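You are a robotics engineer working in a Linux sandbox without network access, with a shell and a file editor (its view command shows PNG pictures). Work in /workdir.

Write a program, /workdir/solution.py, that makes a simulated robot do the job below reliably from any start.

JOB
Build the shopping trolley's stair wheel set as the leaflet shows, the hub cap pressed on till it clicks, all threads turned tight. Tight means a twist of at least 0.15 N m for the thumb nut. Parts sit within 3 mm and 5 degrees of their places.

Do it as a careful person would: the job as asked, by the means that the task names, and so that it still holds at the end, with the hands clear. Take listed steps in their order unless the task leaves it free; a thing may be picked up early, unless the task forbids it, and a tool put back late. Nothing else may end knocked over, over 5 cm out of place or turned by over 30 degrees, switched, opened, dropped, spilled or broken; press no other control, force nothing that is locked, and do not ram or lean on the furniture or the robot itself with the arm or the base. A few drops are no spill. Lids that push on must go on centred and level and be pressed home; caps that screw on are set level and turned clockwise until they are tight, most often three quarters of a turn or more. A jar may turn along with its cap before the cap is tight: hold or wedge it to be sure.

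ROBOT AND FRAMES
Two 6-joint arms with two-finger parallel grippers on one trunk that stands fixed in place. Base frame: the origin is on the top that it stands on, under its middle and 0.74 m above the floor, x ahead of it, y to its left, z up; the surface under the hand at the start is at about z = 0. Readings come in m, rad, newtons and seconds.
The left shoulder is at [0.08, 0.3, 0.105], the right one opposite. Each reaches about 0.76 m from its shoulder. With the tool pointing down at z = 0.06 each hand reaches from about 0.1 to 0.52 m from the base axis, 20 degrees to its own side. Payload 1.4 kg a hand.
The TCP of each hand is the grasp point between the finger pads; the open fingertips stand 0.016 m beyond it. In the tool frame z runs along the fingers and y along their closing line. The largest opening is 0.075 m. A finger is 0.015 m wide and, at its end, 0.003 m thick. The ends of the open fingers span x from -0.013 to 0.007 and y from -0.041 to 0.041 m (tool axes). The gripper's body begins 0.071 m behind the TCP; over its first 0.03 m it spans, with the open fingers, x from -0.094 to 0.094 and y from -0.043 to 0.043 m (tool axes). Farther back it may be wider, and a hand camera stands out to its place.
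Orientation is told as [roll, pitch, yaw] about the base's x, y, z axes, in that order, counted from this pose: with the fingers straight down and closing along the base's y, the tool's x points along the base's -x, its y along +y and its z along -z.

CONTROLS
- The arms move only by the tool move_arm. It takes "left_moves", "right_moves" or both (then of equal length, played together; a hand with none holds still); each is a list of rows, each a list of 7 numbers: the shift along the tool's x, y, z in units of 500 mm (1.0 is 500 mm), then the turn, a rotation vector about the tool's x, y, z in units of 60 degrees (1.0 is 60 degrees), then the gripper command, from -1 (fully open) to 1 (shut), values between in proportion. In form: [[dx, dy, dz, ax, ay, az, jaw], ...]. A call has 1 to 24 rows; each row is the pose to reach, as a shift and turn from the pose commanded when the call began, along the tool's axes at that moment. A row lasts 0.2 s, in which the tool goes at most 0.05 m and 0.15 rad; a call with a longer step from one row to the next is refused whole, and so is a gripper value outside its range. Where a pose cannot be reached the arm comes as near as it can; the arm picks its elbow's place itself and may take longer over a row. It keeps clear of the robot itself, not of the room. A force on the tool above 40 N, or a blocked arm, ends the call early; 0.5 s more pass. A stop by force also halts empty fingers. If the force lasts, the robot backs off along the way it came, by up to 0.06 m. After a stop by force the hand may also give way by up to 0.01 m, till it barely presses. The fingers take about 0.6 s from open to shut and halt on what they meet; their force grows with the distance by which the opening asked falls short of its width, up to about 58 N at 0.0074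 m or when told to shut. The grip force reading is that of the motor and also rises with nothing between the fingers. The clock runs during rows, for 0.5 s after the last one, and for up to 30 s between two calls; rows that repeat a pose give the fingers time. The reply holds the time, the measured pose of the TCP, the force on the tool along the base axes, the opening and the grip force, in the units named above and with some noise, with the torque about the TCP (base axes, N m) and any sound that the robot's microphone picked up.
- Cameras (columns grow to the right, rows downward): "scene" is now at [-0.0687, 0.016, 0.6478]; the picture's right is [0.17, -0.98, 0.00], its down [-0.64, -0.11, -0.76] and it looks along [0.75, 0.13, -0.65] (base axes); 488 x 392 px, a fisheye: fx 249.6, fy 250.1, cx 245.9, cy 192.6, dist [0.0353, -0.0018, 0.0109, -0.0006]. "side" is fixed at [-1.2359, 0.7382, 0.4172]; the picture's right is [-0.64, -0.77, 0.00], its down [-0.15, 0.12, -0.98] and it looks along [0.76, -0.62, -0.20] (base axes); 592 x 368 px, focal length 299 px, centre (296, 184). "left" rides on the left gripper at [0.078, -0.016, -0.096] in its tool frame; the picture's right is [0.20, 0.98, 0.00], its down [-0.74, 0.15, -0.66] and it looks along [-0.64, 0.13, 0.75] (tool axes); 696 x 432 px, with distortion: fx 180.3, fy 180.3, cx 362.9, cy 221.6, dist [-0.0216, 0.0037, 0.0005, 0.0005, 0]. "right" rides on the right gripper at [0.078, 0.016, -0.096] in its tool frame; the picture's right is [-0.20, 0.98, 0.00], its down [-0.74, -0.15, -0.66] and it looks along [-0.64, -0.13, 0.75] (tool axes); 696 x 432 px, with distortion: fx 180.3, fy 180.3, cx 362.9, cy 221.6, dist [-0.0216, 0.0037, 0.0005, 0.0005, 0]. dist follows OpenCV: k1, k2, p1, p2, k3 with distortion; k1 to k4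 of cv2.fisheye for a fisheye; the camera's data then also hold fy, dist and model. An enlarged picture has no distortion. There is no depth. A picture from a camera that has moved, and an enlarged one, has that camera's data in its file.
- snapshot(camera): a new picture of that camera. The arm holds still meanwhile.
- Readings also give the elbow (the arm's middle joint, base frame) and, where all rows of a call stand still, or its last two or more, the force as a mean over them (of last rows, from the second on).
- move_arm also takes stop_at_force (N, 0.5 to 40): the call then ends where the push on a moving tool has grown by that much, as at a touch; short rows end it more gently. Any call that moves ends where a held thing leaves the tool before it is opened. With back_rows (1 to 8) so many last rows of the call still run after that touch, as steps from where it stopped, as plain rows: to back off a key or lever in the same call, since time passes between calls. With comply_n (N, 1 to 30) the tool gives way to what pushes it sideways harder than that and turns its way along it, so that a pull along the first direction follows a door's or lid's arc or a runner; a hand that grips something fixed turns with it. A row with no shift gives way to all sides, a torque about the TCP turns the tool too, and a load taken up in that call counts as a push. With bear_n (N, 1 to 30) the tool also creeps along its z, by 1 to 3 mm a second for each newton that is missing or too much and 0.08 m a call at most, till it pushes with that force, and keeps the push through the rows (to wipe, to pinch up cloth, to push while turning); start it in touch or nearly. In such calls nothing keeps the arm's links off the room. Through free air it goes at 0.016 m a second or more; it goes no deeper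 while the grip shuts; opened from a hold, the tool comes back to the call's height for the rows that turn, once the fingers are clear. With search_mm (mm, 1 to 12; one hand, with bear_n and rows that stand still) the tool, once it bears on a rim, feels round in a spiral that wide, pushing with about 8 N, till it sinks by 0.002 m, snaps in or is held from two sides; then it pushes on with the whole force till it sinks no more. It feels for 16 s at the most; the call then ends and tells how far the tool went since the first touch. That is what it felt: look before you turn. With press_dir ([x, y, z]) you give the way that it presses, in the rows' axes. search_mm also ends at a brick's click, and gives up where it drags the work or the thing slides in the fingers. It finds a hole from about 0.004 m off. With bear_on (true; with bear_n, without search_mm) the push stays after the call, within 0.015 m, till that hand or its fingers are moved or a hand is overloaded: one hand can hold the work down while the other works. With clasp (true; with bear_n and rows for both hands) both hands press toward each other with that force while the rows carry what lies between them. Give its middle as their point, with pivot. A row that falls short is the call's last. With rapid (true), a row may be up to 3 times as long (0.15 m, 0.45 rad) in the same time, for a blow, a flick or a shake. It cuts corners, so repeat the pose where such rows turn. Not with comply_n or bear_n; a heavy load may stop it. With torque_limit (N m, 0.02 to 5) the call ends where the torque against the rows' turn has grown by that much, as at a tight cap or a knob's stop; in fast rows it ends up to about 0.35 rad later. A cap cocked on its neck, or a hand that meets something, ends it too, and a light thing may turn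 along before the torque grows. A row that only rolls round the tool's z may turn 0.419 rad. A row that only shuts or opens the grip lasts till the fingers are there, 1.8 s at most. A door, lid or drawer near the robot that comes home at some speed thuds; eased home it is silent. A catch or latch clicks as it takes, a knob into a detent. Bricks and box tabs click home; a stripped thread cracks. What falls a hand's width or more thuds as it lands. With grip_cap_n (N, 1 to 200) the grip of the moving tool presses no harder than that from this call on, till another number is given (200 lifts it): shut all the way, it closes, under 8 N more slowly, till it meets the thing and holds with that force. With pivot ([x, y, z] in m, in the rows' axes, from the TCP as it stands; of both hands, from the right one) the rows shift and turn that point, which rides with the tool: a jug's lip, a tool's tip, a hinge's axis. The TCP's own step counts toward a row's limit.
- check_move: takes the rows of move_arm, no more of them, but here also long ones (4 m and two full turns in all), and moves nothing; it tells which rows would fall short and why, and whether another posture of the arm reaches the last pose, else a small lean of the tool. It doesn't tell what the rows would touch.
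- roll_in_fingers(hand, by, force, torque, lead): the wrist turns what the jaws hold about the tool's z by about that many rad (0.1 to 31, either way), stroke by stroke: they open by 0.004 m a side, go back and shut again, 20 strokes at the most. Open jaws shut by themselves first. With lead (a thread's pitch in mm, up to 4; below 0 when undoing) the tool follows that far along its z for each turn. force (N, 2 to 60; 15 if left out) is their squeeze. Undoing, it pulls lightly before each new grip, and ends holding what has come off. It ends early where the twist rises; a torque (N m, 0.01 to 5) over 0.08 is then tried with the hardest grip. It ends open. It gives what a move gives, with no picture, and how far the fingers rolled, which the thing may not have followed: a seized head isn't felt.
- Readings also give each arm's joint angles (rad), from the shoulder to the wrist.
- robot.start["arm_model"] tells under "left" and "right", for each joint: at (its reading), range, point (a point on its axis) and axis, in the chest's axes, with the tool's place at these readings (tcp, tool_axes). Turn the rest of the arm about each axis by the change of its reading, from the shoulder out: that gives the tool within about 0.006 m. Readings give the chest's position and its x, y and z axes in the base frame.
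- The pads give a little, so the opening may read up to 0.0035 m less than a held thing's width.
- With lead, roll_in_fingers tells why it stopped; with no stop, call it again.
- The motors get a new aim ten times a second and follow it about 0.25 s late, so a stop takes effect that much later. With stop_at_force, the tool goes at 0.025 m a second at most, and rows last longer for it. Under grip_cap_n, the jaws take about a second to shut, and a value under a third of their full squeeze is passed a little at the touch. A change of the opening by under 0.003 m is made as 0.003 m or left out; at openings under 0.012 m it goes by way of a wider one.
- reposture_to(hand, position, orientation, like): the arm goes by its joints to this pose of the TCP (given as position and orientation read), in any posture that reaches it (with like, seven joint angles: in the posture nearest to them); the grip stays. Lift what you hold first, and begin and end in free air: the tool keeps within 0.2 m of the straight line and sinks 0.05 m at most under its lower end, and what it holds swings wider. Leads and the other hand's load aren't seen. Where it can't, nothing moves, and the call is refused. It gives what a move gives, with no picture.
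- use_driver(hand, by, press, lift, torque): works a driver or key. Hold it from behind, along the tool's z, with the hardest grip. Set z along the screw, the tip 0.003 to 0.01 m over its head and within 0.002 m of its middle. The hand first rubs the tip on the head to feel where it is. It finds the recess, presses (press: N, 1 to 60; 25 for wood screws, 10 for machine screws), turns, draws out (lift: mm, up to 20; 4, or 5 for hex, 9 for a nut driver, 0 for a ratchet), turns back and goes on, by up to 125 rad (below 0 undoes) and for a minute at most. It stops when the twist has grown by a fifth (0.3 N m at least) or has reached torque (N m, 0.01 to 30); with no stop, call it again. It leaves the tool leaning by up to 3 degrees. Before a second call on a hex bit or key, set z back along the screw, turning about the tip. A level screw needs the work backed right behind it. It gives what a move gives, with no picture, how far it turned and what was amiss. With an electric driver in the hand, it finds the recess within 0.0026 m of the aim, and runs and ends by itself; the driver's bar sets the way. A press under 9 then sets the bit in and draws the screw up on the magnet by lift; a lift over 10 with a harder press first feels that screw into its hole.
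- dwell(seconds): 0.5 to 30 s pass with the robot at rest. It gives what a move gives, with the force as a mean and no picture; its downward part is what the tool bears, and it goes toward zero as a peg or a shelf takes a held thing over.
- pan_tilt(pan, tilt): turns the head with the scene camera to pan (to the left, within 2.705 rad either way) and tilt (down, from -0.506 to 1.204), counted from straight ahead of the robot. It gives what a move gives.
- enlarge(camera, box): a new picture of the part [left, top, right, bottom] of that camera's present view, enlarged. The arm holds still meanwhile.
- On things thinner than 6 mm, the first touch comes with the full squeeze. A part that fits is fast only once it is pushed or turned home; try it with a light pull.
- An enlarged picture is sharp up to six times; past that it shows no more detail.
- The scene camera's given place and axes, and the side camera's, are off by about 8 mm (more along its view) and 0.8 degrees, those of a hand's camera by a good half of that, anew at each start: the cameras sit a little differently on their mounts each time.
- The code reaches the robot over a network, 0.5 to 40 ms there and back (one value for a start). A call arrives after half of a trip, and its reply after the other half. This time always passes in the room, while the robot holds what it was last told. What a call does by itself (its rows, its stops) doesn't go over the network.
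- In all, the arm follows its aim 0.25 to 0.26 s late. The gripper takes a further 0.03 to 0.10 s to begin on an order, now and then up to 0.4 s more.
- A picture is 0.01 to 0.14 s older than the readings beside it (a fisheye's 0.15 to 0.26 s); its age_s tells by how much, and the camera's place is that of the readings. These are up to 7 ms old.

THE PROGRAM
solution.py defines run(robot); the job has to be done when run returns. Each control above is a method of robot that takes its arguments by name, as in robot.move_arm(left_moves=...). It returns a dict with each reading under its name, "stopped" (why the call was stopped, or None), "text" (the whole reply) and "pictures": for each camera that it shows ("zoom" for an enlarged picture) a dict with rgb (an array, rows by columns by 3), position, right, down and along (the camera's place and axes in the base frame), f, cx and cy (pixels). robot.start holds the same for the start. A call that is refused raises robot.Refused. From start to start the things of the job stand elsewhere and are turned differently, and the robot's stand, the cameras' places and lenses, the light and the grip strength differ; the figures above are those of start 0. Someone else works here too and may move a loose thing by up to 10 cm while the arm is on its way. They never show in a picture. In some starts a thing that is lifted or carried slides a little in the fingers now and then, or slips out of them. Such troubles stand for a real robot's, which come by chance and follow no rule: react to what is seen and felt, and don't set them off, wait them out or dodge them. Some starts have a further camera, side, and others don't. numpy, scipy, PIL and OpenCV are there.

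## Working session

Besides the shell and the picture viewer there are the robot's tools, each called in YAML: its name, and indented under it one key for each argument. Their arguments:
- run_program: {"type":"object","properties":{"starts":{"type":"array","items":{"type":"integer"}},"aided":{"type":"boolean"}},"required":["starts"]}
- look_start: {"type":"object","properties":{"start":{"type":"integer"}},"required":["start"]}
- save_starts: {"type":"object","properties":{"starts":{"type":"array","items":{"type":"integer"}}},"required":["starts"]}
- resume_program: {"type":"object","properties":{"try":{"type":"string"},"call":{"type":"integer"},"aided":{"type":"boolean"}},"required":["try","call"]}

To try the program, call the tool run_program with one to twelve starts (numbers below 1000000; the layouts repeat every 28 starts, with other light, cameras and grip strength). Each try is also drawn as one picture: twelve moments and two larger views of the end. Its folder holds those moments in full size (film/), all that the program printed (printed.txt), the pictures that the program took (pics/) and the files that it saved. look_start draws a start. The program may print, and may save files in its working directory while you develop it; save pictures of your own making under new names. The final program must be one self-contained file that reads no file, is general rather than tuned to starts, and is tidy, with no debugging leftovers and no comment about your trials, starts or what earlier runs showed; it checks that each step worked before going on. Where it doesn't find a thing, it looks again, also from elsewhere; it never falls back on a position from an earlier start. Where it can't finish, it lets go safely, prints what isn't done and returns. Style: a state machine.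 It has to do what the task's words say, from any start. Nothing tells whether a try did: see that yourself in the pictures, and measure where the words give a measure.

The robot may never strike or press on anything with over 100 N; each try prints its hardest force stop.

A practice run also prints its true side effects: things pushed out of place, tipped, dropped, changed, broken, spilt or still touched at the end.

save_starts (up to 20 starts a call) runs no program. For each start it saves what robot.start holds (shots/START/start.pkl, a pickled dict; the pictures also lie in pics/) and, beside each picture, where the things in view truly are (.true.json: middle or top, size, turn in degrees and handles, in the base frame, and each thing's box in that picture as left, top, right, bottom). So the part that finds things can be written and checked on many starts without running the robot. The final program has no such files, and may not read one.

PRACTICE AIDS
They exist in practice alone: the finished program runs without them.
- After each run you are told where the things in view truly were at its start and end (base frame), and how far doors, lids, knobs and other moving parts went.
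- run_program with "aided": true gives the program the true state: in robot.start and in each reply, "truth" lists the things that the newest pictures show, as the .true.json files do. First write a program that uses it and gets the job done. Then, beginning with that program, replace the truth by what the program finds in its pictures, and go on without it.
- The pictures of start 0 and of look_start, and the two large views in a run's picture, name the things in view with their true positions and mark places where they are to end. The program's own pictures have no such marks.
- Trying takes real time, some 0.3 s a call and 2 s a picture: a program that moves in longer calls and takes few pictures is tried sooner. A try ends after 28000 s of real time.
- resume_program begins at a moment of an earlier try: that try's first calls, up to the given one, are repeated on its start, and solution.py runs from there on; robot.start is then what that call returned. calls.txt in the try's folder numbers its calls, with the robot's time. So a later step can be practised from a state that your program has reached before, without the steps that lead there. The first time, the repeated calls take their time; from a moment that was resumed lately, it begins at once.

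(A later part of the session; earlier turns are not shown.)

```bash
cd /workdir && ls && wc -l src/* tools/*
```

```text
core.py
pics
runs
shots
solution.py
src
start0
tools
view
   96 src/10_head.py
  180 src/20_shapes.py
   64 src/25_things.py
  160 src/30_vision.py
  317 src/40_arm.py
  294 src/70_job.py
    3 tools/brief.sh
   15 tools/build.py
   15 tools/cal0.py
   49 tools/devbase.py
   99 tools/devtail.py
   27 tools/dv.py
   15 tools/fing.py
  122 tools/geo.py
   43 tools/kin.py
   14 tools/mont.py
   39 tools/tune.py
   17 tools/x_truth.py
 1569 total
```

```bash
cd /workdir && cat src/10_head.py src/20_shapes.py src/25_things.py
```

```text
"""Builds the shopping trolley's stair wheel set.

Order of the leaflet: spacer tube, three bushes, three wheels, outer plate, three thumb nuts and
the hub cap, all onto the axle plate, which stays where it lies.

The head camera finds the parts. A hand's camera then calibrates its arm on them and measures, by
fitting edge models, both the part in the fingers and the place that it goes to.

Lengths are in mm and angles in rad. A frame is a 4 x 4 matrix.
"""
from collections import namedtuple
from dataclasses import dataclass, field
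from itertools import product

import cv2
import numpy as np
from numpy.linalg import inv, norm
from scipy.ndimage import gaussian_filter1d, maximum_filter
from scipy.optimize import least_squares
from scipy.spatial.transform import Rotation

DEG = np.pi / 180
THIRD = 2 * np.pi / 3


class Trouble(Exception):
    """A step did not work out."""


# ---------------------------------------------------------------------------------------------
# Frames
# ---------------------------------------------------------------------------------------------

def frame(shift=(0, 0, 0), spin=(0, 0, 0)):
    """The frame, or stack of frames, with this shift and this rotation vector."""
    shift, spin = np.broadcast_arrays(np.array(shift, float), np.array(spin, float))
    result = np.tile(np.eye(4), shift.shape[:-1] + (1, 1))
    result[..., :3, :3] = Rotation.from_rotvec(spin.copy()).as_matrix()
    result[..., :3, 3] = shift
    return result


def offset(step):
    """The frame of six numbers: shift and rotation vector."""
    step = np.asarray(step, float)
    return frame(step[..., :3], step[..., 3:])


def offset_of(pose):
    return np.r_[pose[:3, 3], Rotation.from_matrix(pose[:3, :3]).as_rotvec()]


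def carry(pose, points):
    """Points, given in a frame, in that frame's parent."""
    return np.asarray(points, float) @ pose[:3, :3].T + pose[:3, 3]


def raised(pose, height):
    return frame((0, 0, height)) @ pose


def between(start, end, share):
    """The frame that lies this share of the straight way from start to end."""
    return start @ offset(share * offset_of(inv(start) @ end))


def heading(vector):
    return np.arctan2(vector[1], vector[0])


def wrapped(angle, period=2 * np.pi):
    return (angle + period / 2) % period - period / 2


def tilt_of(pose):
    return np.arccos(np.clip(pose[2, 2], -1, 1))


def level(pose, height=0.0):
    """The pose set upright at this height."""
    return frame((pose[0, 3], pose[1, 3], height), (0, 0, heading(pose[:, 0])))


def apart(one, other):
    """The distance of two frames, seen from above."""
    return norm(one[:2, 3] - other[:2, 3])


FINGERS_DOWN = frame(spin=(0, np.pi, 0))


def tool_pose(place, yaw, lean=0.0):
    """The tool pointing down, its camera looking toward yaw, its fingers leaning that way."""
    return frame(place, (0, 0, yaw)) @ frame(spin=(0, -lean, 0)) @ FINGERS_DOWN


# ---------------------------------------------------------------------------------------------
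# Shapes. Each tells its edges as seen from an eye, and which points lie inside it.
# A body is a list of (shape, frame).
# ---------------------------------------------------------------------------------------------

def ring(radius, height, count=None):
    """Points and tangents of a level circle."""
    count = count or int(np.clip(3 * radius, 16, 64))
    angle = (np.arange(count) + 0.3) * 2 * np.pi / count
    cos, sin, zero = np.cos(angle), np.sin(angle), 0 * angle
    return np.c_[radius * cos, radius * sin, zero + height], np.c_[-sin, cos, zero]


def line(start, end, count, margin=0.08):
    """Points and tangents of a straight edge."""
    start, way = np.array(start, float), np.subtract(end, start)
    share = np.linspace(margin, 1 - margin, count)[:, None]
    return start + share * way, np.tile(way / norm(way), (count, 1))


def joined(pieces):
    return tuple(np.concatenate(column) for column in zip(*pieces))


class Lathe:
    """A round shape: its profile and its sharp rings as (radius, height), its wall as
    (radius, from, to)."""

    def __init__(self, profile, bore=0.0, rings=(), wall=None):
        self.radii, self.heights = np.array(profile, float).T
        self.bore, self.rings, self.wall = bore, rings, wall
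        self.radius, self.height = self.radii.max(), self.heights[-1]

    def edges(self, eye):
        pieces = [ring(*one) for one in self.rings]
        if self.wall and norm(eye[:2]) > 3 * self.wall[0]:
            radius, low, high = self.wall
            for side in (-1, 1):
                angle = heading(eye) + side * np.arccos(radius / norm(eye[:2]))
                x, y = radius * np.cos(angle), radius * np.sin(angle)
                pieces.append(line((x, y, low), (x, y, high), int(4 + (high - low) / 4)))
        return joined(pieces)

    def holds(self, points, margin):
        radius, height = np.hypot(points[..., 0], points[..., 1]), points[..., 2]
        return ((height > self.heights[0] - margin) & (height < self.height + margin)
                & (radius < np.interp(height, self.heights, self.radii) + margin)
                & (radius > (self.bore - margin if self.bore else -1)))


class Star:
    """The three-armed plate."""
    arm, tip, waist, height = 60.0, 13.85, 26.05, 7.0
    radius = arm + tip

    def __init__(self, hole=None):
        self.hole = hole
        corner = self.waist * np.array([np.cos(THIRD / 2), np.sin(THIRD / 2), 0])
        to_corner = corner - (self.arm, 0, 0)
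        self.slant = heading(to_corner) - np.arccos(self.tip / norm(to_corner))
        angle = np.linspace(0.05, 1, 10) * self.slant
        outward = np.c_[np.cos(angle), np.sin(angle), 0 * angle]
        arc = (self.arm, 0, 0) + self.tip * outward
        half = joined([(arc, np.cross((0, 0, 1), outward)), line(arc[-1], corner, 20, 0.05)])
        whole = joined([half, (half[0] * (1, -1, 1), half[1] * (-1, 1, 1))])
        self.outline = joined([[carry(frame(spin=(0, 0, k * THIRD)), column) for column in whole]
                               for k in range(3)])

    def edges(self, eye):
        points, tangents = self.outline
        faces_eye = (np.cross(tangents, (0, 0, 1)) * (eye - points)).sum(1) > 0
        pieces = [(points + np.outer(np.where(faces_eye, 1.0, 6.0), (0, 0, 1)), tangents)]
        if self.hole:
            points, tangents = ring(self.hole, self.height - 0.3)
            pieces += [(carry(axle, points), tangents) for axle in AXLES]
        return joined(pieces)

    def holds(self, points, margin):
        radius = np.hypot(points[..., 0], points[..., 1])
        angle = np.abs(wrapped(np.arctan2(points[..., 1], points[..., 0]), THIRD))
        x, y = radius * np.cos(angle) - self.arm, radius * np.sin(angle)
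        from_axle = np.hypot(x, y)
        out = np.where(np.arctan2(y, x) < self.slant, from_axle,
                       x * np.cos(self.slant) + y * np.sin(self.slant))
        inside = (out < self.tip + margin) & (np.abs(points[..., 2] - 3.5) < 2.9 + margin)
        return inside & (from_axle > self.hole - margin) if self.hole else inside


class Fingers:
    """The two fingers at one opening, in the tool's frame."""
    tip = 15.0
    front = 7.0
    back_z, back_x = (-60, -26.6, -12.6, 3.4, 14.3), (-62, -41.2, -29.6, -16.0, -3.6)
    outer_z, outer_y = (-60, -39.6, -12.2, 15.0), (27.5, 19.0, 7.66, 2.83)
    radius, height = 100.0, 0.0

    def __init__(self, opening):
        self.half = opening / 2

    def pad(self, z):
        return self.half - 0.19 + 0.042 * (self.tip - z)

    def edges(self, eye):
        pieces = []
        for side in (-1, 1):
            outer = [(self.front, side * (self.half + y), z)
                     for y, z in zip(self.outer_y[1:], self.outer_z[1:])]
            back = [(x, side * self.pad(z), z) for x, z in zip(self.back_x[1:], self.back_z[1:])]
            pieces += [line(a, b, 14) for a, b in zip(outer, outer[1:])]
            pieces += [line(a, b, 8, 0.12) for a, b in zip(back, back[1:])]
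            pieces.append(line((self.front, side * (self.half + 0.8), self.tip),
                               (self.front, side * (self.half + 2.1), self.tip), 4))
        return joined(pieces)

    def holds(self, points, margin):
        x, y, z = points[..., 0], np.abs(points[..., 1]), points[..., 2]
        fingers = ((z < self.tip + margin) & (x < self.front + margin)
                   & (x > np.interp(z, self.back_z, self.back_x) - margin)
                   & (y > self.pad(z) - margin)
                   & (y < self.half + np.interp(z, self.outer_z, self.outer_y) + margin))
        return fingers | ((z < -52) & (x < 12) & (x > -75) & (y < 65))

    def hull(self):
        """Points on the fingers and on the underside of the gripper's body."""
        fingers = [(x, side * (self.half + y), z)
                   for z in (15, 8, 0, -10, -20, -32, -45, -60) for side in (-1, 1)
                   for x in np.linspace(np.interp(z, self.back_z, self.back_x), self.front, 5)
                   for y in (0, np.interp(z, self.outer_z, self.outer_y))]
        return np.array(fingers + list(product(np.linspace(-94, 94, 18), np.linspace(-43, 43, 9),
                                               [-71])))


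HOME = np.eye(4)
AXLES = [frame((Star.arm * np.cos(k * THIRD), Star.arm * np.sin(k * THIRD), 0)) for k in range(3)]

PIN = Lathe([(4, 7), (4, 62), (2.9, 64)], rings=[(2.9, 64), (4.05, 55.7)], wall=(3.95, 9, 62))
SPIGOT = Lathe([(7.9, 7), (7.9, 18.6)], 4.6, [(7.9, 18.2), (4.6, 18.5)])
BOSS = Lathe([(13, 7), (13, 18.4)], 4.5, [(13.05, 17.9), (4.55, 18.1)])
SPACER = Lathe([(12, 0), (12, 42)], 8.5, [(12, 0.3), (12, 41.4), (8.5, 41)], (12, 1, 41))
BUSH = Lathe([(6.75, 0), (6.75, 42)], 4.4, [(6.75, 0.3), (6.55, 41.7), (4.4, 40.9)], (6.75, 1, 41))
WHEEL = Lathe([(13, 0), (13, 10.6), (34, 10.7), (38, 17), (38, 23), (34, 28.9), (13, 29), (13, 40)],
              7.5, [(30.7, 29.3), (26.8, 29.3), (13, 39.6), (7.5, 39.2)], (13, 31, 39))
NUT = Lathe([(10.9, 0), (10.9, 3), (13, 4), (13, 14.5), (11, 17)], rings=[(10.9, 0.5), (11, 17)])
CAP = Lathe([(17, 0), (17, 13.1), (14.2, 16.5)], rings=[(17, 0.2), (17, 13.1), (14.2, 16.5)],
            wall=(17, 1, 12))


def placed(body, pose):
    return [(shape, pose @ place) for shape, place in body]


def inside(body, points, margin):
    """Which of the points lie in the body, grown by the margin."""
    result = np.zeros(points.shape[:-1], bool)
    for shape, place in body:
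        local = carry(inv(place), points)
        near = (local ** 2).sum(-1) < (np.hypot(shape.radius, shape.height) + 2 * abs(margin)) ** 2
        result[near] |= shape.holds(local[near], margin)
    return result


def in_sight(points, eye, body, hiders):
    """Which points of a body are hidden neither by itself nor by the hiders."""
    distance = norm(eye - points, axis=1, keepdims=True)
    steps = np.minimum(np.r_[np.arange(1, 12, 1.0), np.arange(12, 200, 2.5)], distance)
    rays = points[:, None] + ((eye - points) / distance)[:, None] * steps[..., None]
    return ~(inside(body, rays, -0.4) | inside(hiders, rays, 0.8)).any(1)


def visible_edges(body, eye, hiders=()):
    """Points and tangents of those edges of a body that the eye sees."""
    pieces = []
    for shape, place in body:
        points, tangents = shape.edges(carry(inv(place), eye))
        pieces.append((carry(place, points), tangents @ place[:3, :3].T))
    points, tangents = joined(pieces)
    seen = in_sight(points, eye, body, hiders)
    return points[seen], tangents[seen]


# ---------------------------------------------------------------------------------------------
# The parts of the kit
# ---------------------------------------------------------------------------------------------

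@dataclass(eq=False)
class Kind:
    """A sort of part. Its own frame lies in the middle of its foot."""
    name: str
    body: list
    seats: list         # where such parts belong, in the axle plate's frame
    entry: float = 0.0  # the height at which the foot meets what it is put on
    width: float = 0.0  # where the fingers take it
    tips: float = 0.0   # the height of the fingertips above its foot then
    stand: float = 0.0  # the height of its foot as the kit is laid out
    round: bool = True

    @property
    def height(self):
        return max(place[2, 3] + shape.height for shape, place in self.body)

    @property
    def radius(self):
        return self.body[0][0].radius


def on_pins(height):
    return [raised(axle, height) for axle in AXLES]


AXLE_PLATE = Kind("axle plate", [(Star(), HOME), (SPIGOT, HOME)] + [(PIN, axle) for axle in AXLES],
                  [HOME], round=False)
SPACER_TUBE = Kind("spacer tube", [(SPACER, HOME)], [raised(HOME, 7)], 19, 24, 24, stand=12)
BRASS_BUSH = Kind("brass bush", [(BUSH, HOME)], on_pins(7), 64, 13.5, 26, stand=12)
TROLLEY_WHEEL = Kind("wheel", [(WHEEL, HOME)], on_pins(7), 49, 26, 31.5)
OUTER_PLATE = Kind("outer plate", [(Star(4.4), HOME), (BOSS, HOME)], [raised(HOME, 49)], 64, 26,
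                   9, round=False)
THUMB_NUT = Kind("thumb nut", [(NUT, HOME)], on_pins(56), 64, 26, 4)
HUB_CAP = Kind("hub cap", [(CAP, HOME)], [raised(HOME, 56)], 68, 34, 3.5)
LEAFLET = [AXLE_PLATE, SPACER_TUBE, BRASS_BUSH, TROLLEY_WHEEL, OUTER_PLATE, THUMB_NUT, HUB_CAP]


@dataclass(eq=False)
class Thing:
    """A part at its last known pose. The axle plate carries the parts that were put on it."""
    kind: Kind
    pose: np.ndarray
    carried: list = field(default_factory=list)

    @property
    def body(self):
        return self.kind.body + [piece for part in self.carried for piece in part.placed]

    @property
    def placed(self):
        return placed(self.body, self.pose)


def extent(body):
    """Points that enclose a body."""
    return np.concatenate([carry(place, ring(shape.radius, height, 12)[0])
                           if isinstance(shape, Lathe) else carry(place, shape.outline[0])
                           for shape, place in body for height in (0, shape.height)])
```

```bash
cd /workdir && cat src/30_vision.py
```

```text
# ---------------------------------------------------------------------------------------------
# Pictures, and fitting a body's edges to them
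# ---------------------------------------------------------------------------------------------

def camera_frame(data):
    """The frame that a picture's data give for its camera."""
    axes = np.array([data["right"], data["down"], data["along"]], float).T
    return frame(1000 * np.array(data["position"]), Rotation.from_matrix(axes).as_rotvec())


class Picture:
    """An enlarged picture, with the best known frame of its camera."""

    def __init__(self, data, camera):
        self.rgb = cv2.GaussianBlur(np.asarray(data["rgb"], np.float32), (0, 0), 0.6)
        self.focal, self.centre = data["f"], np.array([data["cx"], data["cy"]]) - 0.5
        self.size = np.array(self.rgb.shape[1::-1])
        self.camera = camera

    @property
    def eye(self):
        return self.camera[:3, 3]

    def project(self, points):
        local = carry(inv(self.camera), points)
        return local[..., :2] / np.maximum(local[..., 2:], 1e-3) * self.focal + self.centre

    def shows(self, pixels, border=4):
        return ((pixels > border) & (pixels < self.size - 1 - border)).all(-1)

    def scale(self, point):
        """Pixels per mm at a point."""
        return self.focal / max(carry(inv(self.camera), point)[2], 30.0)

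    def normals(self, points, tangents):
        along = self.project(points + 0.05 * tangents) - self.project(points)
        return along[:, ::-1] * (1, -1) / (norm(along, axis=1, keepdims=True) + 1e-9)

    def edge_field(self, blur):
        """Per pixel a complex number: its size tells how clear an edge is there, its angle is
        twice that of the edge's normal."""
        shade = np.log(cv2.GaussianBlur(self.rgb, (0, 0), max(0.5, blur / 3)) + 25)
        slope = (cv2.Sobel(shade, -1, 1, 0) + 1j * cv2.Sobel(shade, -1, 0, 1)) / 8
        field = (slope ** 2).sum(2) / ((np.abs(slope) ** 2).sum(2) + (0.03 / max(1, blur / 2)) ** 2)
        return sum(unit * cv2.GaussianBlur(np.ascontiguousarray(part), (0, 0), blur / 2)
                   for unit, part in ((1, field.real), (1j, field.imag)))

    def nearest_edges(self, pixels, normals, reach):
        """How far along each normal the likeliest edge lies, and a weight for its clearness."""
        steps = np.arange(-reach - 3, reach + 3.01, 0.5)
        across = pixels[:, None] + normals[:, None] * steps[:, None]
        profile = 0
        for aside in (-2, -1, 0, 1, 2):
            spots = (across + aside * (normals[:, ::-1] * (1, -1))[:, None]).astype(np.float32)
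            profile = profile + cv2.remap(self.rgb, spots[..., 0], spots[..., 1], cv2.INTER_LINEAR,
                                          borderMode=cv2.BORDER_REPLICATE) / 5
        slope = 2 * norm(gaussian_filter1d(profile, 1.5, axis=1, order=1), axis=2)
        clear = slope / (profile.mean(2) + 25)
        peak = (slope >= maximum_filter(slope, (1, 3))) & (np.abs(steps) <= reach)
        score = peak * np.minimum(clear, 0.2) * np.exp(-0.5 * (steps / (0.6 * reach)) ** 2)
        rows, best = np.arange(len(pixels)), np.clip(score.argmax(1), 1, len(steps) - 2)
        before, at, after = (slope[rows, best + k] for k in (-1, 0, 1))
        shift = 0.25 * (before - after) / np.minimum(before - 2 * at + after, -1e-6)
        weight = np.clip((clear[rows, best] - 0.012) / 0.03, 0, 1) * (score[rows, best] > 0)
        return steps[best] + np.clip(shift, -0.5, 0.5), weight


Fit = namedtuple("Fit", "pose match count doubt")
Fit.__doc__ = """A body's pose, the share and the number of its edge points that were found in
the pictures, and the covariance of the pose about the pivot."""


def coarse_offsets(picture, edges, pivot, reach, keep):
    """The offsets about the pivot, within reach, that best lay the edges on the picture's."""
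    points, tangents = edges
    thin = max(1, len(points) // 150)
    points, tangents = points[::thin], tangents[::thin]
    local = carry(inv(pivot), points)
    scale = picture.scale(points.mean(0))
    travel = np.asarray(reach) * np.r_[1, 1, 1, [norm(local, axis=1).mean()] * 3]
    moving = travel > 0
    step = max(0.6, 1.5 / scale, (np.prod(2 * travel[moving]) / 9000) ** (1 / moving.sum()))
    counts = 2 * np.ceil(travel / step).astype(int) + 1
    grid = np.stack(np.meshgrid(*[np.linspace(-r, r, n) for r, n in zip(reach, counts)],
                                indexing="ij"), -1).reshape(-1, 6)
    moves = pivot @ offset(grid)
    pixels = picture.project(local @ moves[:, :3, :3].transpose(0, 2, 1) + moves[:, None, :3, 3])
    shown = picture.shows(pixels)
    column, row = np.rint(pixels * shown[..., None]).astype(int).transpose(2, 0, 1)
    wanted = (picture.normals(points, tangents) @ (1, -1j)) ** 2
    score = ((picture.edge_field(step * scale)[row, column] * wanted).real * shown).mean(1)
    peaks = np.flatnonzero(score >= maximum_filter(score.reshape(counts), 5).ravel())
    return grid[peaks[np.argsort(-score[peaks])[:keep]]]


def refine(pictures, edges, pivot, start, spread, reaches=(1.8, 1.2, 0.8, 0.5, 0.4)):
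    """Gauss-Newton on the distances of model edges from picture edges. The offset about the pivot
    is drawn toward zero with these standard deviations."""
    step, prior = np.array(start, float), np.diag(1 / np.square(spread))
    for reach_mm in reaches:
        moved = pivot @ offset(step) @ inv(pivot)
        rows = []
        for picture, (points, tangents) in zip(pictures, edges):
            points, tangents = carry(moved, points), tangents @ moved[:3, :3].T
            shown = picture.shows(picture.project(points))
            if not shown.any():
                continue
            points, tangents = points[shown], tangents[shown]
            pixels, normals = picture.project(points), picture.normals(points, tangents)
            scale = picture.scale(points.mean(0))
            reach = max(2.0, reach_mm * scale, 2.2 * reach_mm)
            gap, weight = picture.nearest_edges(pixels, normals, reach)
            push = np.stack([((picture.project(points + 0.01 * axis) - pixels) * normals).sum(1)
                             for axis in pivot[:3, :3].T], 1) / 0.01
            lever = carry(inv(pivot), points) - step[:3]
            each = np.ones(len(gap))
            rows.append((np.c_[push, np.cross(lever, push)], gap, weight,
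                         each * max(0.5, reach / 3.5), each * np.hypot(1, 0.25 * scale),
                         each * max(1.0, 0.2 * scale)))
        if not rows:
            return step, 0.0, 0, inv(prior)
        slope, gap, weight, soft, noise, near = joined(rows)
        change = np.zeros(6)
        for _ in range(6):
            trust = weight / (1 + ((gap - slope @ change) / soft) ** 2) / noise ** 2
            firmness = slope.T @ (slope * trust[:, None]) + prior
            change = np.linalg.solve(firmness, slope.T @ (trust * gap) - prior @ step)
        step += change
    found = (np.abs(gap - slope @ change) < near) & (weight > 0.3)
    return step, found.mean(), found.sum(), inv(firmness)


def fit(pictures, body, guess, spread, reach=None, pivot=None, hiders=()):
    """Fits a body to pictures. Spread (how sure the guess is) and reach (how far to search) are
    six numbers each: shifts and turns about the pivot, which is the guess unless given."""
    pivot = guess if pivot is None else pivot

    def pose_at(step):
        return pivot @ offset(step) @ inv(pivot) @ guess

    def edges_at(step):
        back = guess @ inv(pose_at(step))
        points, tangents = visible_edges(placed(body, pose_at(step)), pictures[0].eye, hiders)
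        return carry(back, points), tangents @ back[:3, :3].T

    starts = [np.zeros(6)]
    edges = edges_at(starts[0])
    if len(edges[0]) < 10:
        return Fit(guess, 0.0, 0, np.diag(np.square(spread)))
    if reach is not None:
        starts += list(coarse_offsets(pictures[0], edges, pivot, reach, 3))
    trials = [refine(pictures, [edges] * len(pictures), pivot, start, spread) for start in starts]
    trials.append(refine(pictures, [edges] * len(pictures), pivot, starts[0], spread,
                         (4, 3, 2, 1.2, 0.8, 0.5, 0.4)))
    step = max(trials, key=lambda trial: trial[2])[0]
    step, match, count, doubt = refine(pictures, [edges_at(step)] * len(pictures), pivot, step,
                                       spread)
    return Fit(pose_at(step), match, count, doubt)
```

```bash
cd /workdir && cat src/40_arm.py
```

```text
# ---------------------------------------------------------------------------------------------
# The robot
# ---------------------------------------------------------------------------------------------

class Rig:
    """The robot, with its latest readings and its cameras."""

    def __init__(self, robot):
        self.robot, self.readings = robot, robot.start
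        self.lenses = {name: dict(data, size=np.array(np.shape(data["rgb"])[1::-1]), rgb=None)
                       for name, data in robot.start["pictures"].items()}

    def call(self, control, **arguments):
        try:
            reply = getattr(self.robot, control)(**arguments)
        except self.robot.Refused as refusal:
            raise Trouble(f"{control} was refused: {refusal}") from refusal
        if "left_position" in reply:
            self.readings = reply
        return reply

    def enlarge(self, camera, directions):
        """An enlarged picture that takes in these directions (camera axes), as far as it can."""
        lens = self.lenses[camera]
        aside = norm(directions[:, :2], axis=1, keepdims=True) + 1e-9
        angle = np.minimum(np.arctan2(aside, directions[:, 2:]), 1.15)
        radius = angle if lens.get("model") == "fisheye" else np.tan(angle)
        radius = radius * (1 + lens["dist"][0] * radius ** 2 + lens["dist"][1] * radius ** 4)
        pixels = directions[:, :2] / aside * radius * lens["f"] + (lens["cx"], lens["cy"])
        low, high = np.clip([pixels.min(0), pixels.max(0)], 0, lens["size"])
        shape = lens["size"] if camera != "scene" else np.full(2, lens["size"].min())
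        half = shape / 2 * np.clip(((high - low) / shape).max(), 1 / 6, 1)
        middle = np.clip((low + high) / 2, half, lens["size"] - half)
        box = [int(round(value)) for value in np.r_[middle - half, middle + half]]
        return self.call("enlarge", camera=camera, box=box)["pictures"]["zoom"]


Sighting = namedtuple("Sighting", "joints read thing seen doubt")
Sighting.__doc__ = """A thing on the table as the hand's camera saw it, for the calibration."""


class Arm:
    """One arm. Poses are true ones, unless named 'read': as the motors tell them."""
    USED = [0, 1, 3, 4, 5, 6]
    STIFFNESS = np.array([80, 80, 80, 10, 10, 6.5])     # N m per rad
    OPEN = 75.0
    CRUISE = 128.0
    # The errors: six joint offsets, the base's tilt about x and y, the shoulder's sag with reach,
    # and an offset of the tool.
    ERROR_MEAN = np.r_[np.zeros(7), -0.9 * DEG, np.zeros(7)]
    ERROR_SPREAD = np.r_[np.array([0.7, 2, 2, 3, 3, 3, 0.4, 0.4, 0.3]) * DEG, 1, 1, 1,
                         np.full(3, 0.25 * DEG)]

    def __init__(self, rig, hand):
        self.rig, self.hand = rig, hand
        start = rig.readings
        model, chest = start["arm_model"][hand], np.eye(4)
        chest[:3, :3] = np.array(start["chest axes"]).T
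        chest[:3, 3] = 1000 * np.array(start["chest position"])
        self.zero = np.array(model["at"])[self.USED]
        self.limits = np.array(model["range"])[self.USED].T
        self.points = carry(chest, 1000 * np.array(model["point"])[self.USED])
        self.axes = np.array(model["axis"])[self.USED] @ chest[:3, :3].T
        self.axes /= norm(self.axes, axis=1, keepdims=True)
        self.tool_at_zero = chest @ frame(1000 * np.array(model["tcp"]), Rotation.from_matrix(
            np.array(model["tool_axes"]).T).as_rotvec())
        self.base = self.points[0, :2]
        self.read_mount = inv(self.read) @ camera_frame(start["pictures"][hand])
        self.mount = self.read_mount
        self.error, self.sightings, self.calibrated = self.ERROR_MEAN, [], False
        self.aim, self.asked_opening = self.read, self.OPEN

    # -- readings

    def reading(self, name):
        return np.array(self.rig.readings[f"{self.hand}_{name}"], float)

    @property
    def read(self):
        spin = Rotation.from_euler("xyz", self.reading("orientation")).as_rotvec()
        return frame(1000 * self.reading("position"), spin) @ FINGERS_DOWN

    @property
    def joints(self):
        return self.reading("joint angles")[self.USED]

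    @property
    def opening(self):
        return 1000 * float(self.reading("gripper_width"))

    @property
    def tool(self):
        return self.correction(self.joints) @ self.read

    @property
    def push(self):
        """How hard the tool presses down. It grows by about 0.8 N for each mm that the aim sinks
        under a tool that is held up."""
        return self.reading("wrist_force")[2]

    # -- kinematics

    def chain(self, joints):
        """The tool's frame, and the frames of the links."""
        turns = frame(spin=self.axes * (joints - self.zero)[:, None])
        turns[:, :3, 3] = self.points - np.einsum("kij,kj->ki", turns[:, :3, :3], self.points)
        links = [HOME]
        for turn in turns:
            links.append(links[-1] @ turn)
        return links[-1] @ self.tool_at_zero, np.array(links[:-1])

    def correction(self, joints, error=None):
        """What turns the read pose into the true one, at these joint angles."""
        error = self.error if error is None else error
        read = self.chain(joints)[0]
        bent = joints + error[:6]
        bent[1] += error[8] * (norm(read[:2, 3] - self.base) - 280) / 100
        foot = frame(self.points[0])
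        return (foot @ frame(spin=(error[6], error[7], 0)) @ inv(foot) @ self.chain(bent)[0]
                @ offset(error[9:]) @ inv(read))

    def slopes(self, joints):
        """The tool's frame, and how it shifts and turns with each joint."""
        tool, links = self.chain(joints)
        axes = np.einsum("kij,kj->ki", links[:, :3, :3], self.axes)
        points = np.einsum("kij,kj->ki", links[:, :3, :3], self.points) + links[:, :3, 3]
        return tool, np.cross(axes, tool[:3, 3] - points), axes

    def solve(self, read, joints=None):
        """The joint angles that come nearest to a read pose, and by how many mm they miss it."""
        if joints is None:
            joints = np.array([heading(read[:2, 3] - self.base) * self.axes[0, 2],
                               0.3, 1.6, 1.2, np.pi / 2, 0])
        for _ in range(40):
            tool, shifts, turns = self.slopes(joints)
            miss = np.r_[read[:3, 3] - tool[:3, 3], 200 * offset_of(read @ inv(tool))[3:]]
            if norm(miss) < 0.02:
                break
            slope = np.c_[shifts, 200 * turns].T
            change = np.linalg.solve(slope.T @ slope + 20 * np.eye(6), slope.T @ miss)
            change *= min(1, 0.5 / np.abs(change).max())
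            joints = np.clip(joints + change, self.limits[0] + 0.03, self.limits[1] - 0.03)
        return joints, norm(miss)

    def read_for(self, pose):
        """The read pose at which the tool truly stands at this pose, with its joint angles and
        by how much they miss."""
        read, joints = pose, None
        for _ in range(3):
            joints, miss = self.solve(read, joints)
            read = inv(self.correction(joints)) @ pose
        return read, joints, miss

    def bearing_down(self, pose, force, moment=(0, 0, 0)):
        """The aim with which the soft joints, held at this pose, exert this force (N) and this
        moment (N m)."""
        read, joints, _ = self.read_for(pose)
        tool, shifts, turns = self.slopes(joints)
        bent = joints + (shifts @ force / 1000 + turns @ moment) / self.STIFFNESS
        return self.chain(bent)[0] @ inv(tool) @ read

    def reaches(self, pose):
        _, joints, miss = self.read_for(pose)
        return miss < 0.5 and joints[2] > 0.45

    def accepts(self, poses):
        """Asks the robot whether the arm gets to these poses without meeting the robot itself."""
        rows = self.rows_for([self.read_for(pose)[0] for pose in poses])
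        return "every row" in self.rig.call("check_move", **{f"{self.hand}_moves": rows})["text"]

    def bearing(self, pose):
        return heading(pose[:2, 3] - self.base)

    # -- moving

    def rows_for(self, reads):
        units = np.r_[[500] * 3, [np.pi / 3] * 3]
        jaw = float(np.clip(1 - 2 * self.asked_opening / self.OPEN, -1, 1))
        return [[*(offset_of(inv(self.aim) @ read) / units).round(7).tolist(), jaw]
                for read in reads]

    def play(self, reads, **options):
        """Runs through read poses, one a row."""
        for first in range(0, len(reads), 24):
            part = reads[first:first + 24]
            reply = self.rig.call("move_arm", **{f"{self.hand}_moves": self.rows_for(part)},
                                  **options)
            self.aim = part[-1]
            if reply["stopped"] or "out of reach" in reply["text"]:
                self.aim = self.read
                raise Trouble(f"the {self.hand} arm stopped short: {reply['stopped'] or 'reach'}")
        return reply

    @staticmethod
    def paced(way, pace):
        """Rows along a way of poses, at most pace mm apart, starting and ending gently."""
        steps = [offset_of(inv(a) @ b) for a, b in zip(way, way[1:])]
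        marks = np.cumsum([0] + [max(norm(s[:3]) / pace, norm(s[3:]) / 0.11, 1e-6) for s in steps])
        count = int(np.ceil(1.25 * marks[-1]))
        share = np.arange(1, count + 1) / count
        share -= 0.25 * np.sin(2 * np.pi * share) / (2 * np.pi)
        places = np.interp(share * marks[-1], marks, np.arange(len(way)))
        legs = np.minimum(places.astype(int), len(way) - 2)
        return [between(way[leg], way[leg + 1], place - leg) for leg, place in zip(legs, places)]

    def move(self, pose, pace=20.0, **options):
        """Goes straight to a pose."""
        read = self.read_for(pose)[0]
        return self.play(self.paced([self.aim, read], pace) + [read], **options)

    def aloft(self, pose):
        """The pose at cruising height above this one, leaning outward if the reach needs it."""
        high = raised(pose, max(0.0, self.CRUISE - pose[2, 3]))
        outward = (pose[:2, 3] - self.base) / norm(pose[:2, 3] - self.base)
        for lean in np.arange(0, 50, 4) * DEG:
            leaning = high.copy()
            leaning[:3, :3] = (frame(spin=lean * np.cross((*outward, 0), (0, 0, 1))) @ high)[:3, :3]
            if self.reaches(leaning):
                return leaning
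        raise Trouble("the place is out of reach")

    def travel(self, goal):
        """Rises to cruising height, swings round the arm's base and sinks to the goal."""
        here = self.correction(self.joints) @ self.aim
        ends = [self.aloft(here), self.aloft(goal)]
        bearings = [self.bearing(end) for end in ends]
        near, far = (frame(spin=(0, 0, -bearing)) @ frame((*-self.base, 0)) @ end
                     for bearing, end in zip(bearings, ends))
        way, sweep = [ends[0]], bearings[1] - bearings[0]
        for share in np.linspace(0, 1, 3 + int(abs(sweep) / 0.25))[1:-1]:
            via = between(near, far, share)
            via[0, 3] = max(via[0, 3], 190.0) if abs(sweep) > 0.2 else via[0, 3]
            way.append(frame((*self.base, 0), (0, 0, bearings[0] + share * sweep)) @ via)
        reads = [self.read_for(pose)[0] for pose in way + [ends[1], goal]]
        self.play(self.paced([self.aim] + reads, 30.0) + reads[-1:])
        if norm(self.tool[:3, 3] - goal[:3, 3]) > 12:
            raise Trouble(f"the {self.hand} hand did not get to its place")

    def nudge(self, pose, gain=1.0, sink=0.0):
        """Shifts the aim by what the tool still lacks to a pose, since soft joints trail it, and
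        lowers it by sink."""
        read, wanted = self.read, inv(self.correction(self.joints)) @ pose
        aim = raised(self.aim @ offset(gain * offset_of(inv(read) @ wanted)), -sink)
        return self.play(self.paced([self.aim, aim], 6.0) + [aim])

    def settle(self, pose, within=0.5, tries=6):
        """Nudges the tool in free air until it stands at a pose."""
        for _ in range(tries):
            lack = pose[:3, 3] - self.tool[:3, 3]
            turn = norm(offset_of(inv(self.tool) @ pose)[3:])
            if norm(lack[:2]) < within and abs(lack[2]) < 1.5 * within and turn < 0.5 * DEG:
                break
            self.nudge(pose, 0.9)

    def relieve(self):
        """Takes the push off the tool."""
        for _ in range(4):
            if self.push > 4:
                self.play([raised(self.aim, self.push * share) for share in (0.4, 0.8, 1.0)])

    def jaws(self, opening, **options):
        self.asked_opening = opening
        return self.play([self.aim], **options)

    # -- seeing

    def look(self, points, border=6.0):
        """An enlarged picture of these points and of the border round them."""
        local = carry(inv(self.tool @ self.mount), points)
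        corners = border * np.array([(-1, -1, 0), (-1, 1, 0), (1, -1, 0), (1, 1, 0)])
        data = self.rig.enlarge(self.hand, (local[:, None] + corners).reshape(-1, 3))
        read = camera_frame(data) @ inv(self.read_mount)
        picture = Picture(data, self.correction(self.joints) @ read @ self.mount)
        picture.read, picture.tool = read, picture.camera @ inv(self.mount)
        picture.fingers = [(Fingers(self.opening), picture.tool)]
        return picture

    def calibrate_mount(self):
        """Finds where the camera truly sits, from the open fingers."""
        picture = self.look(carry(self.tool, [(7, y, z) for y in (-55, 55) for z in (15, -30)]), 10)
        picture.camera = self.read_mount
        found = fit([picture], [(Fingers(self.opening), HOME)], HOME,
                    [8, 8, 8, 0.3 * DEG, 0.3 * DEG, 0.3 * DEG], [12, 12, 16, 0, 0, 0],
                    pivot=self.read_mount)
        if found.match < 0.6:
            return False
        self.mount = inv(found.pose) @ self.read_mount
        return True

    def calibrate_joints(self):
        """Fits the arm's errors so that all sightings of a thing show it at one place on the
        table."""
        play = np.diag(np.square(np.r_[0.35, 0.35, 0.3, np.array([0.15, 0.15, 0.1]) * DEG]))
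        weights = [inv(np.linalg.cholesky(one.doubt + play)) for one in self.sightings]
        things = list({id(one.thing): one.thing for one in self.sightings}.values())
        groups = [[id(thing) for thing in things].index(id(one.thing)) for one in self.sightings]
        count = len(self.error)

        def poses(values):
            return [thing.pose @ frame((x, y, 0), (0, 0, yaw * DEG))
                    for thing, (x, y, yaw) in zip(things, values[count:].reshape(-1, 3))]

        def misses(values):
            error, places = self.ERROR_MEAN + values[:count] * self.ERROR_SPREAD, poses(values)
            return np.concatenate([values[:count], values[count:] / 100] + [
                weight @ offset_of(inv(places[group]) @ self.correction(one.joints, error)
                                   @ one.read @ self.mount @ one.seen)
                for one, weight, group in zip(self.sightings, weights, groups)])

        start = np.r_[(self.error - self.ERROR_MEAN) / self.ERROR_SPREAD, np.zeros(3 * len(things))]
        result = least_squares(misses, start, loss="soft_l1", f_scale=3, max_nfev=15)
        self.error = self.ERROR_MEAN + result.x[:count] * self.ERROR_SPREAD
        for thing, pose in zip(things, poses(result.x)):
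            thing.pose = pose
        return np.sqrt(np.mean(result.fun[len(start):] ** 2))
```

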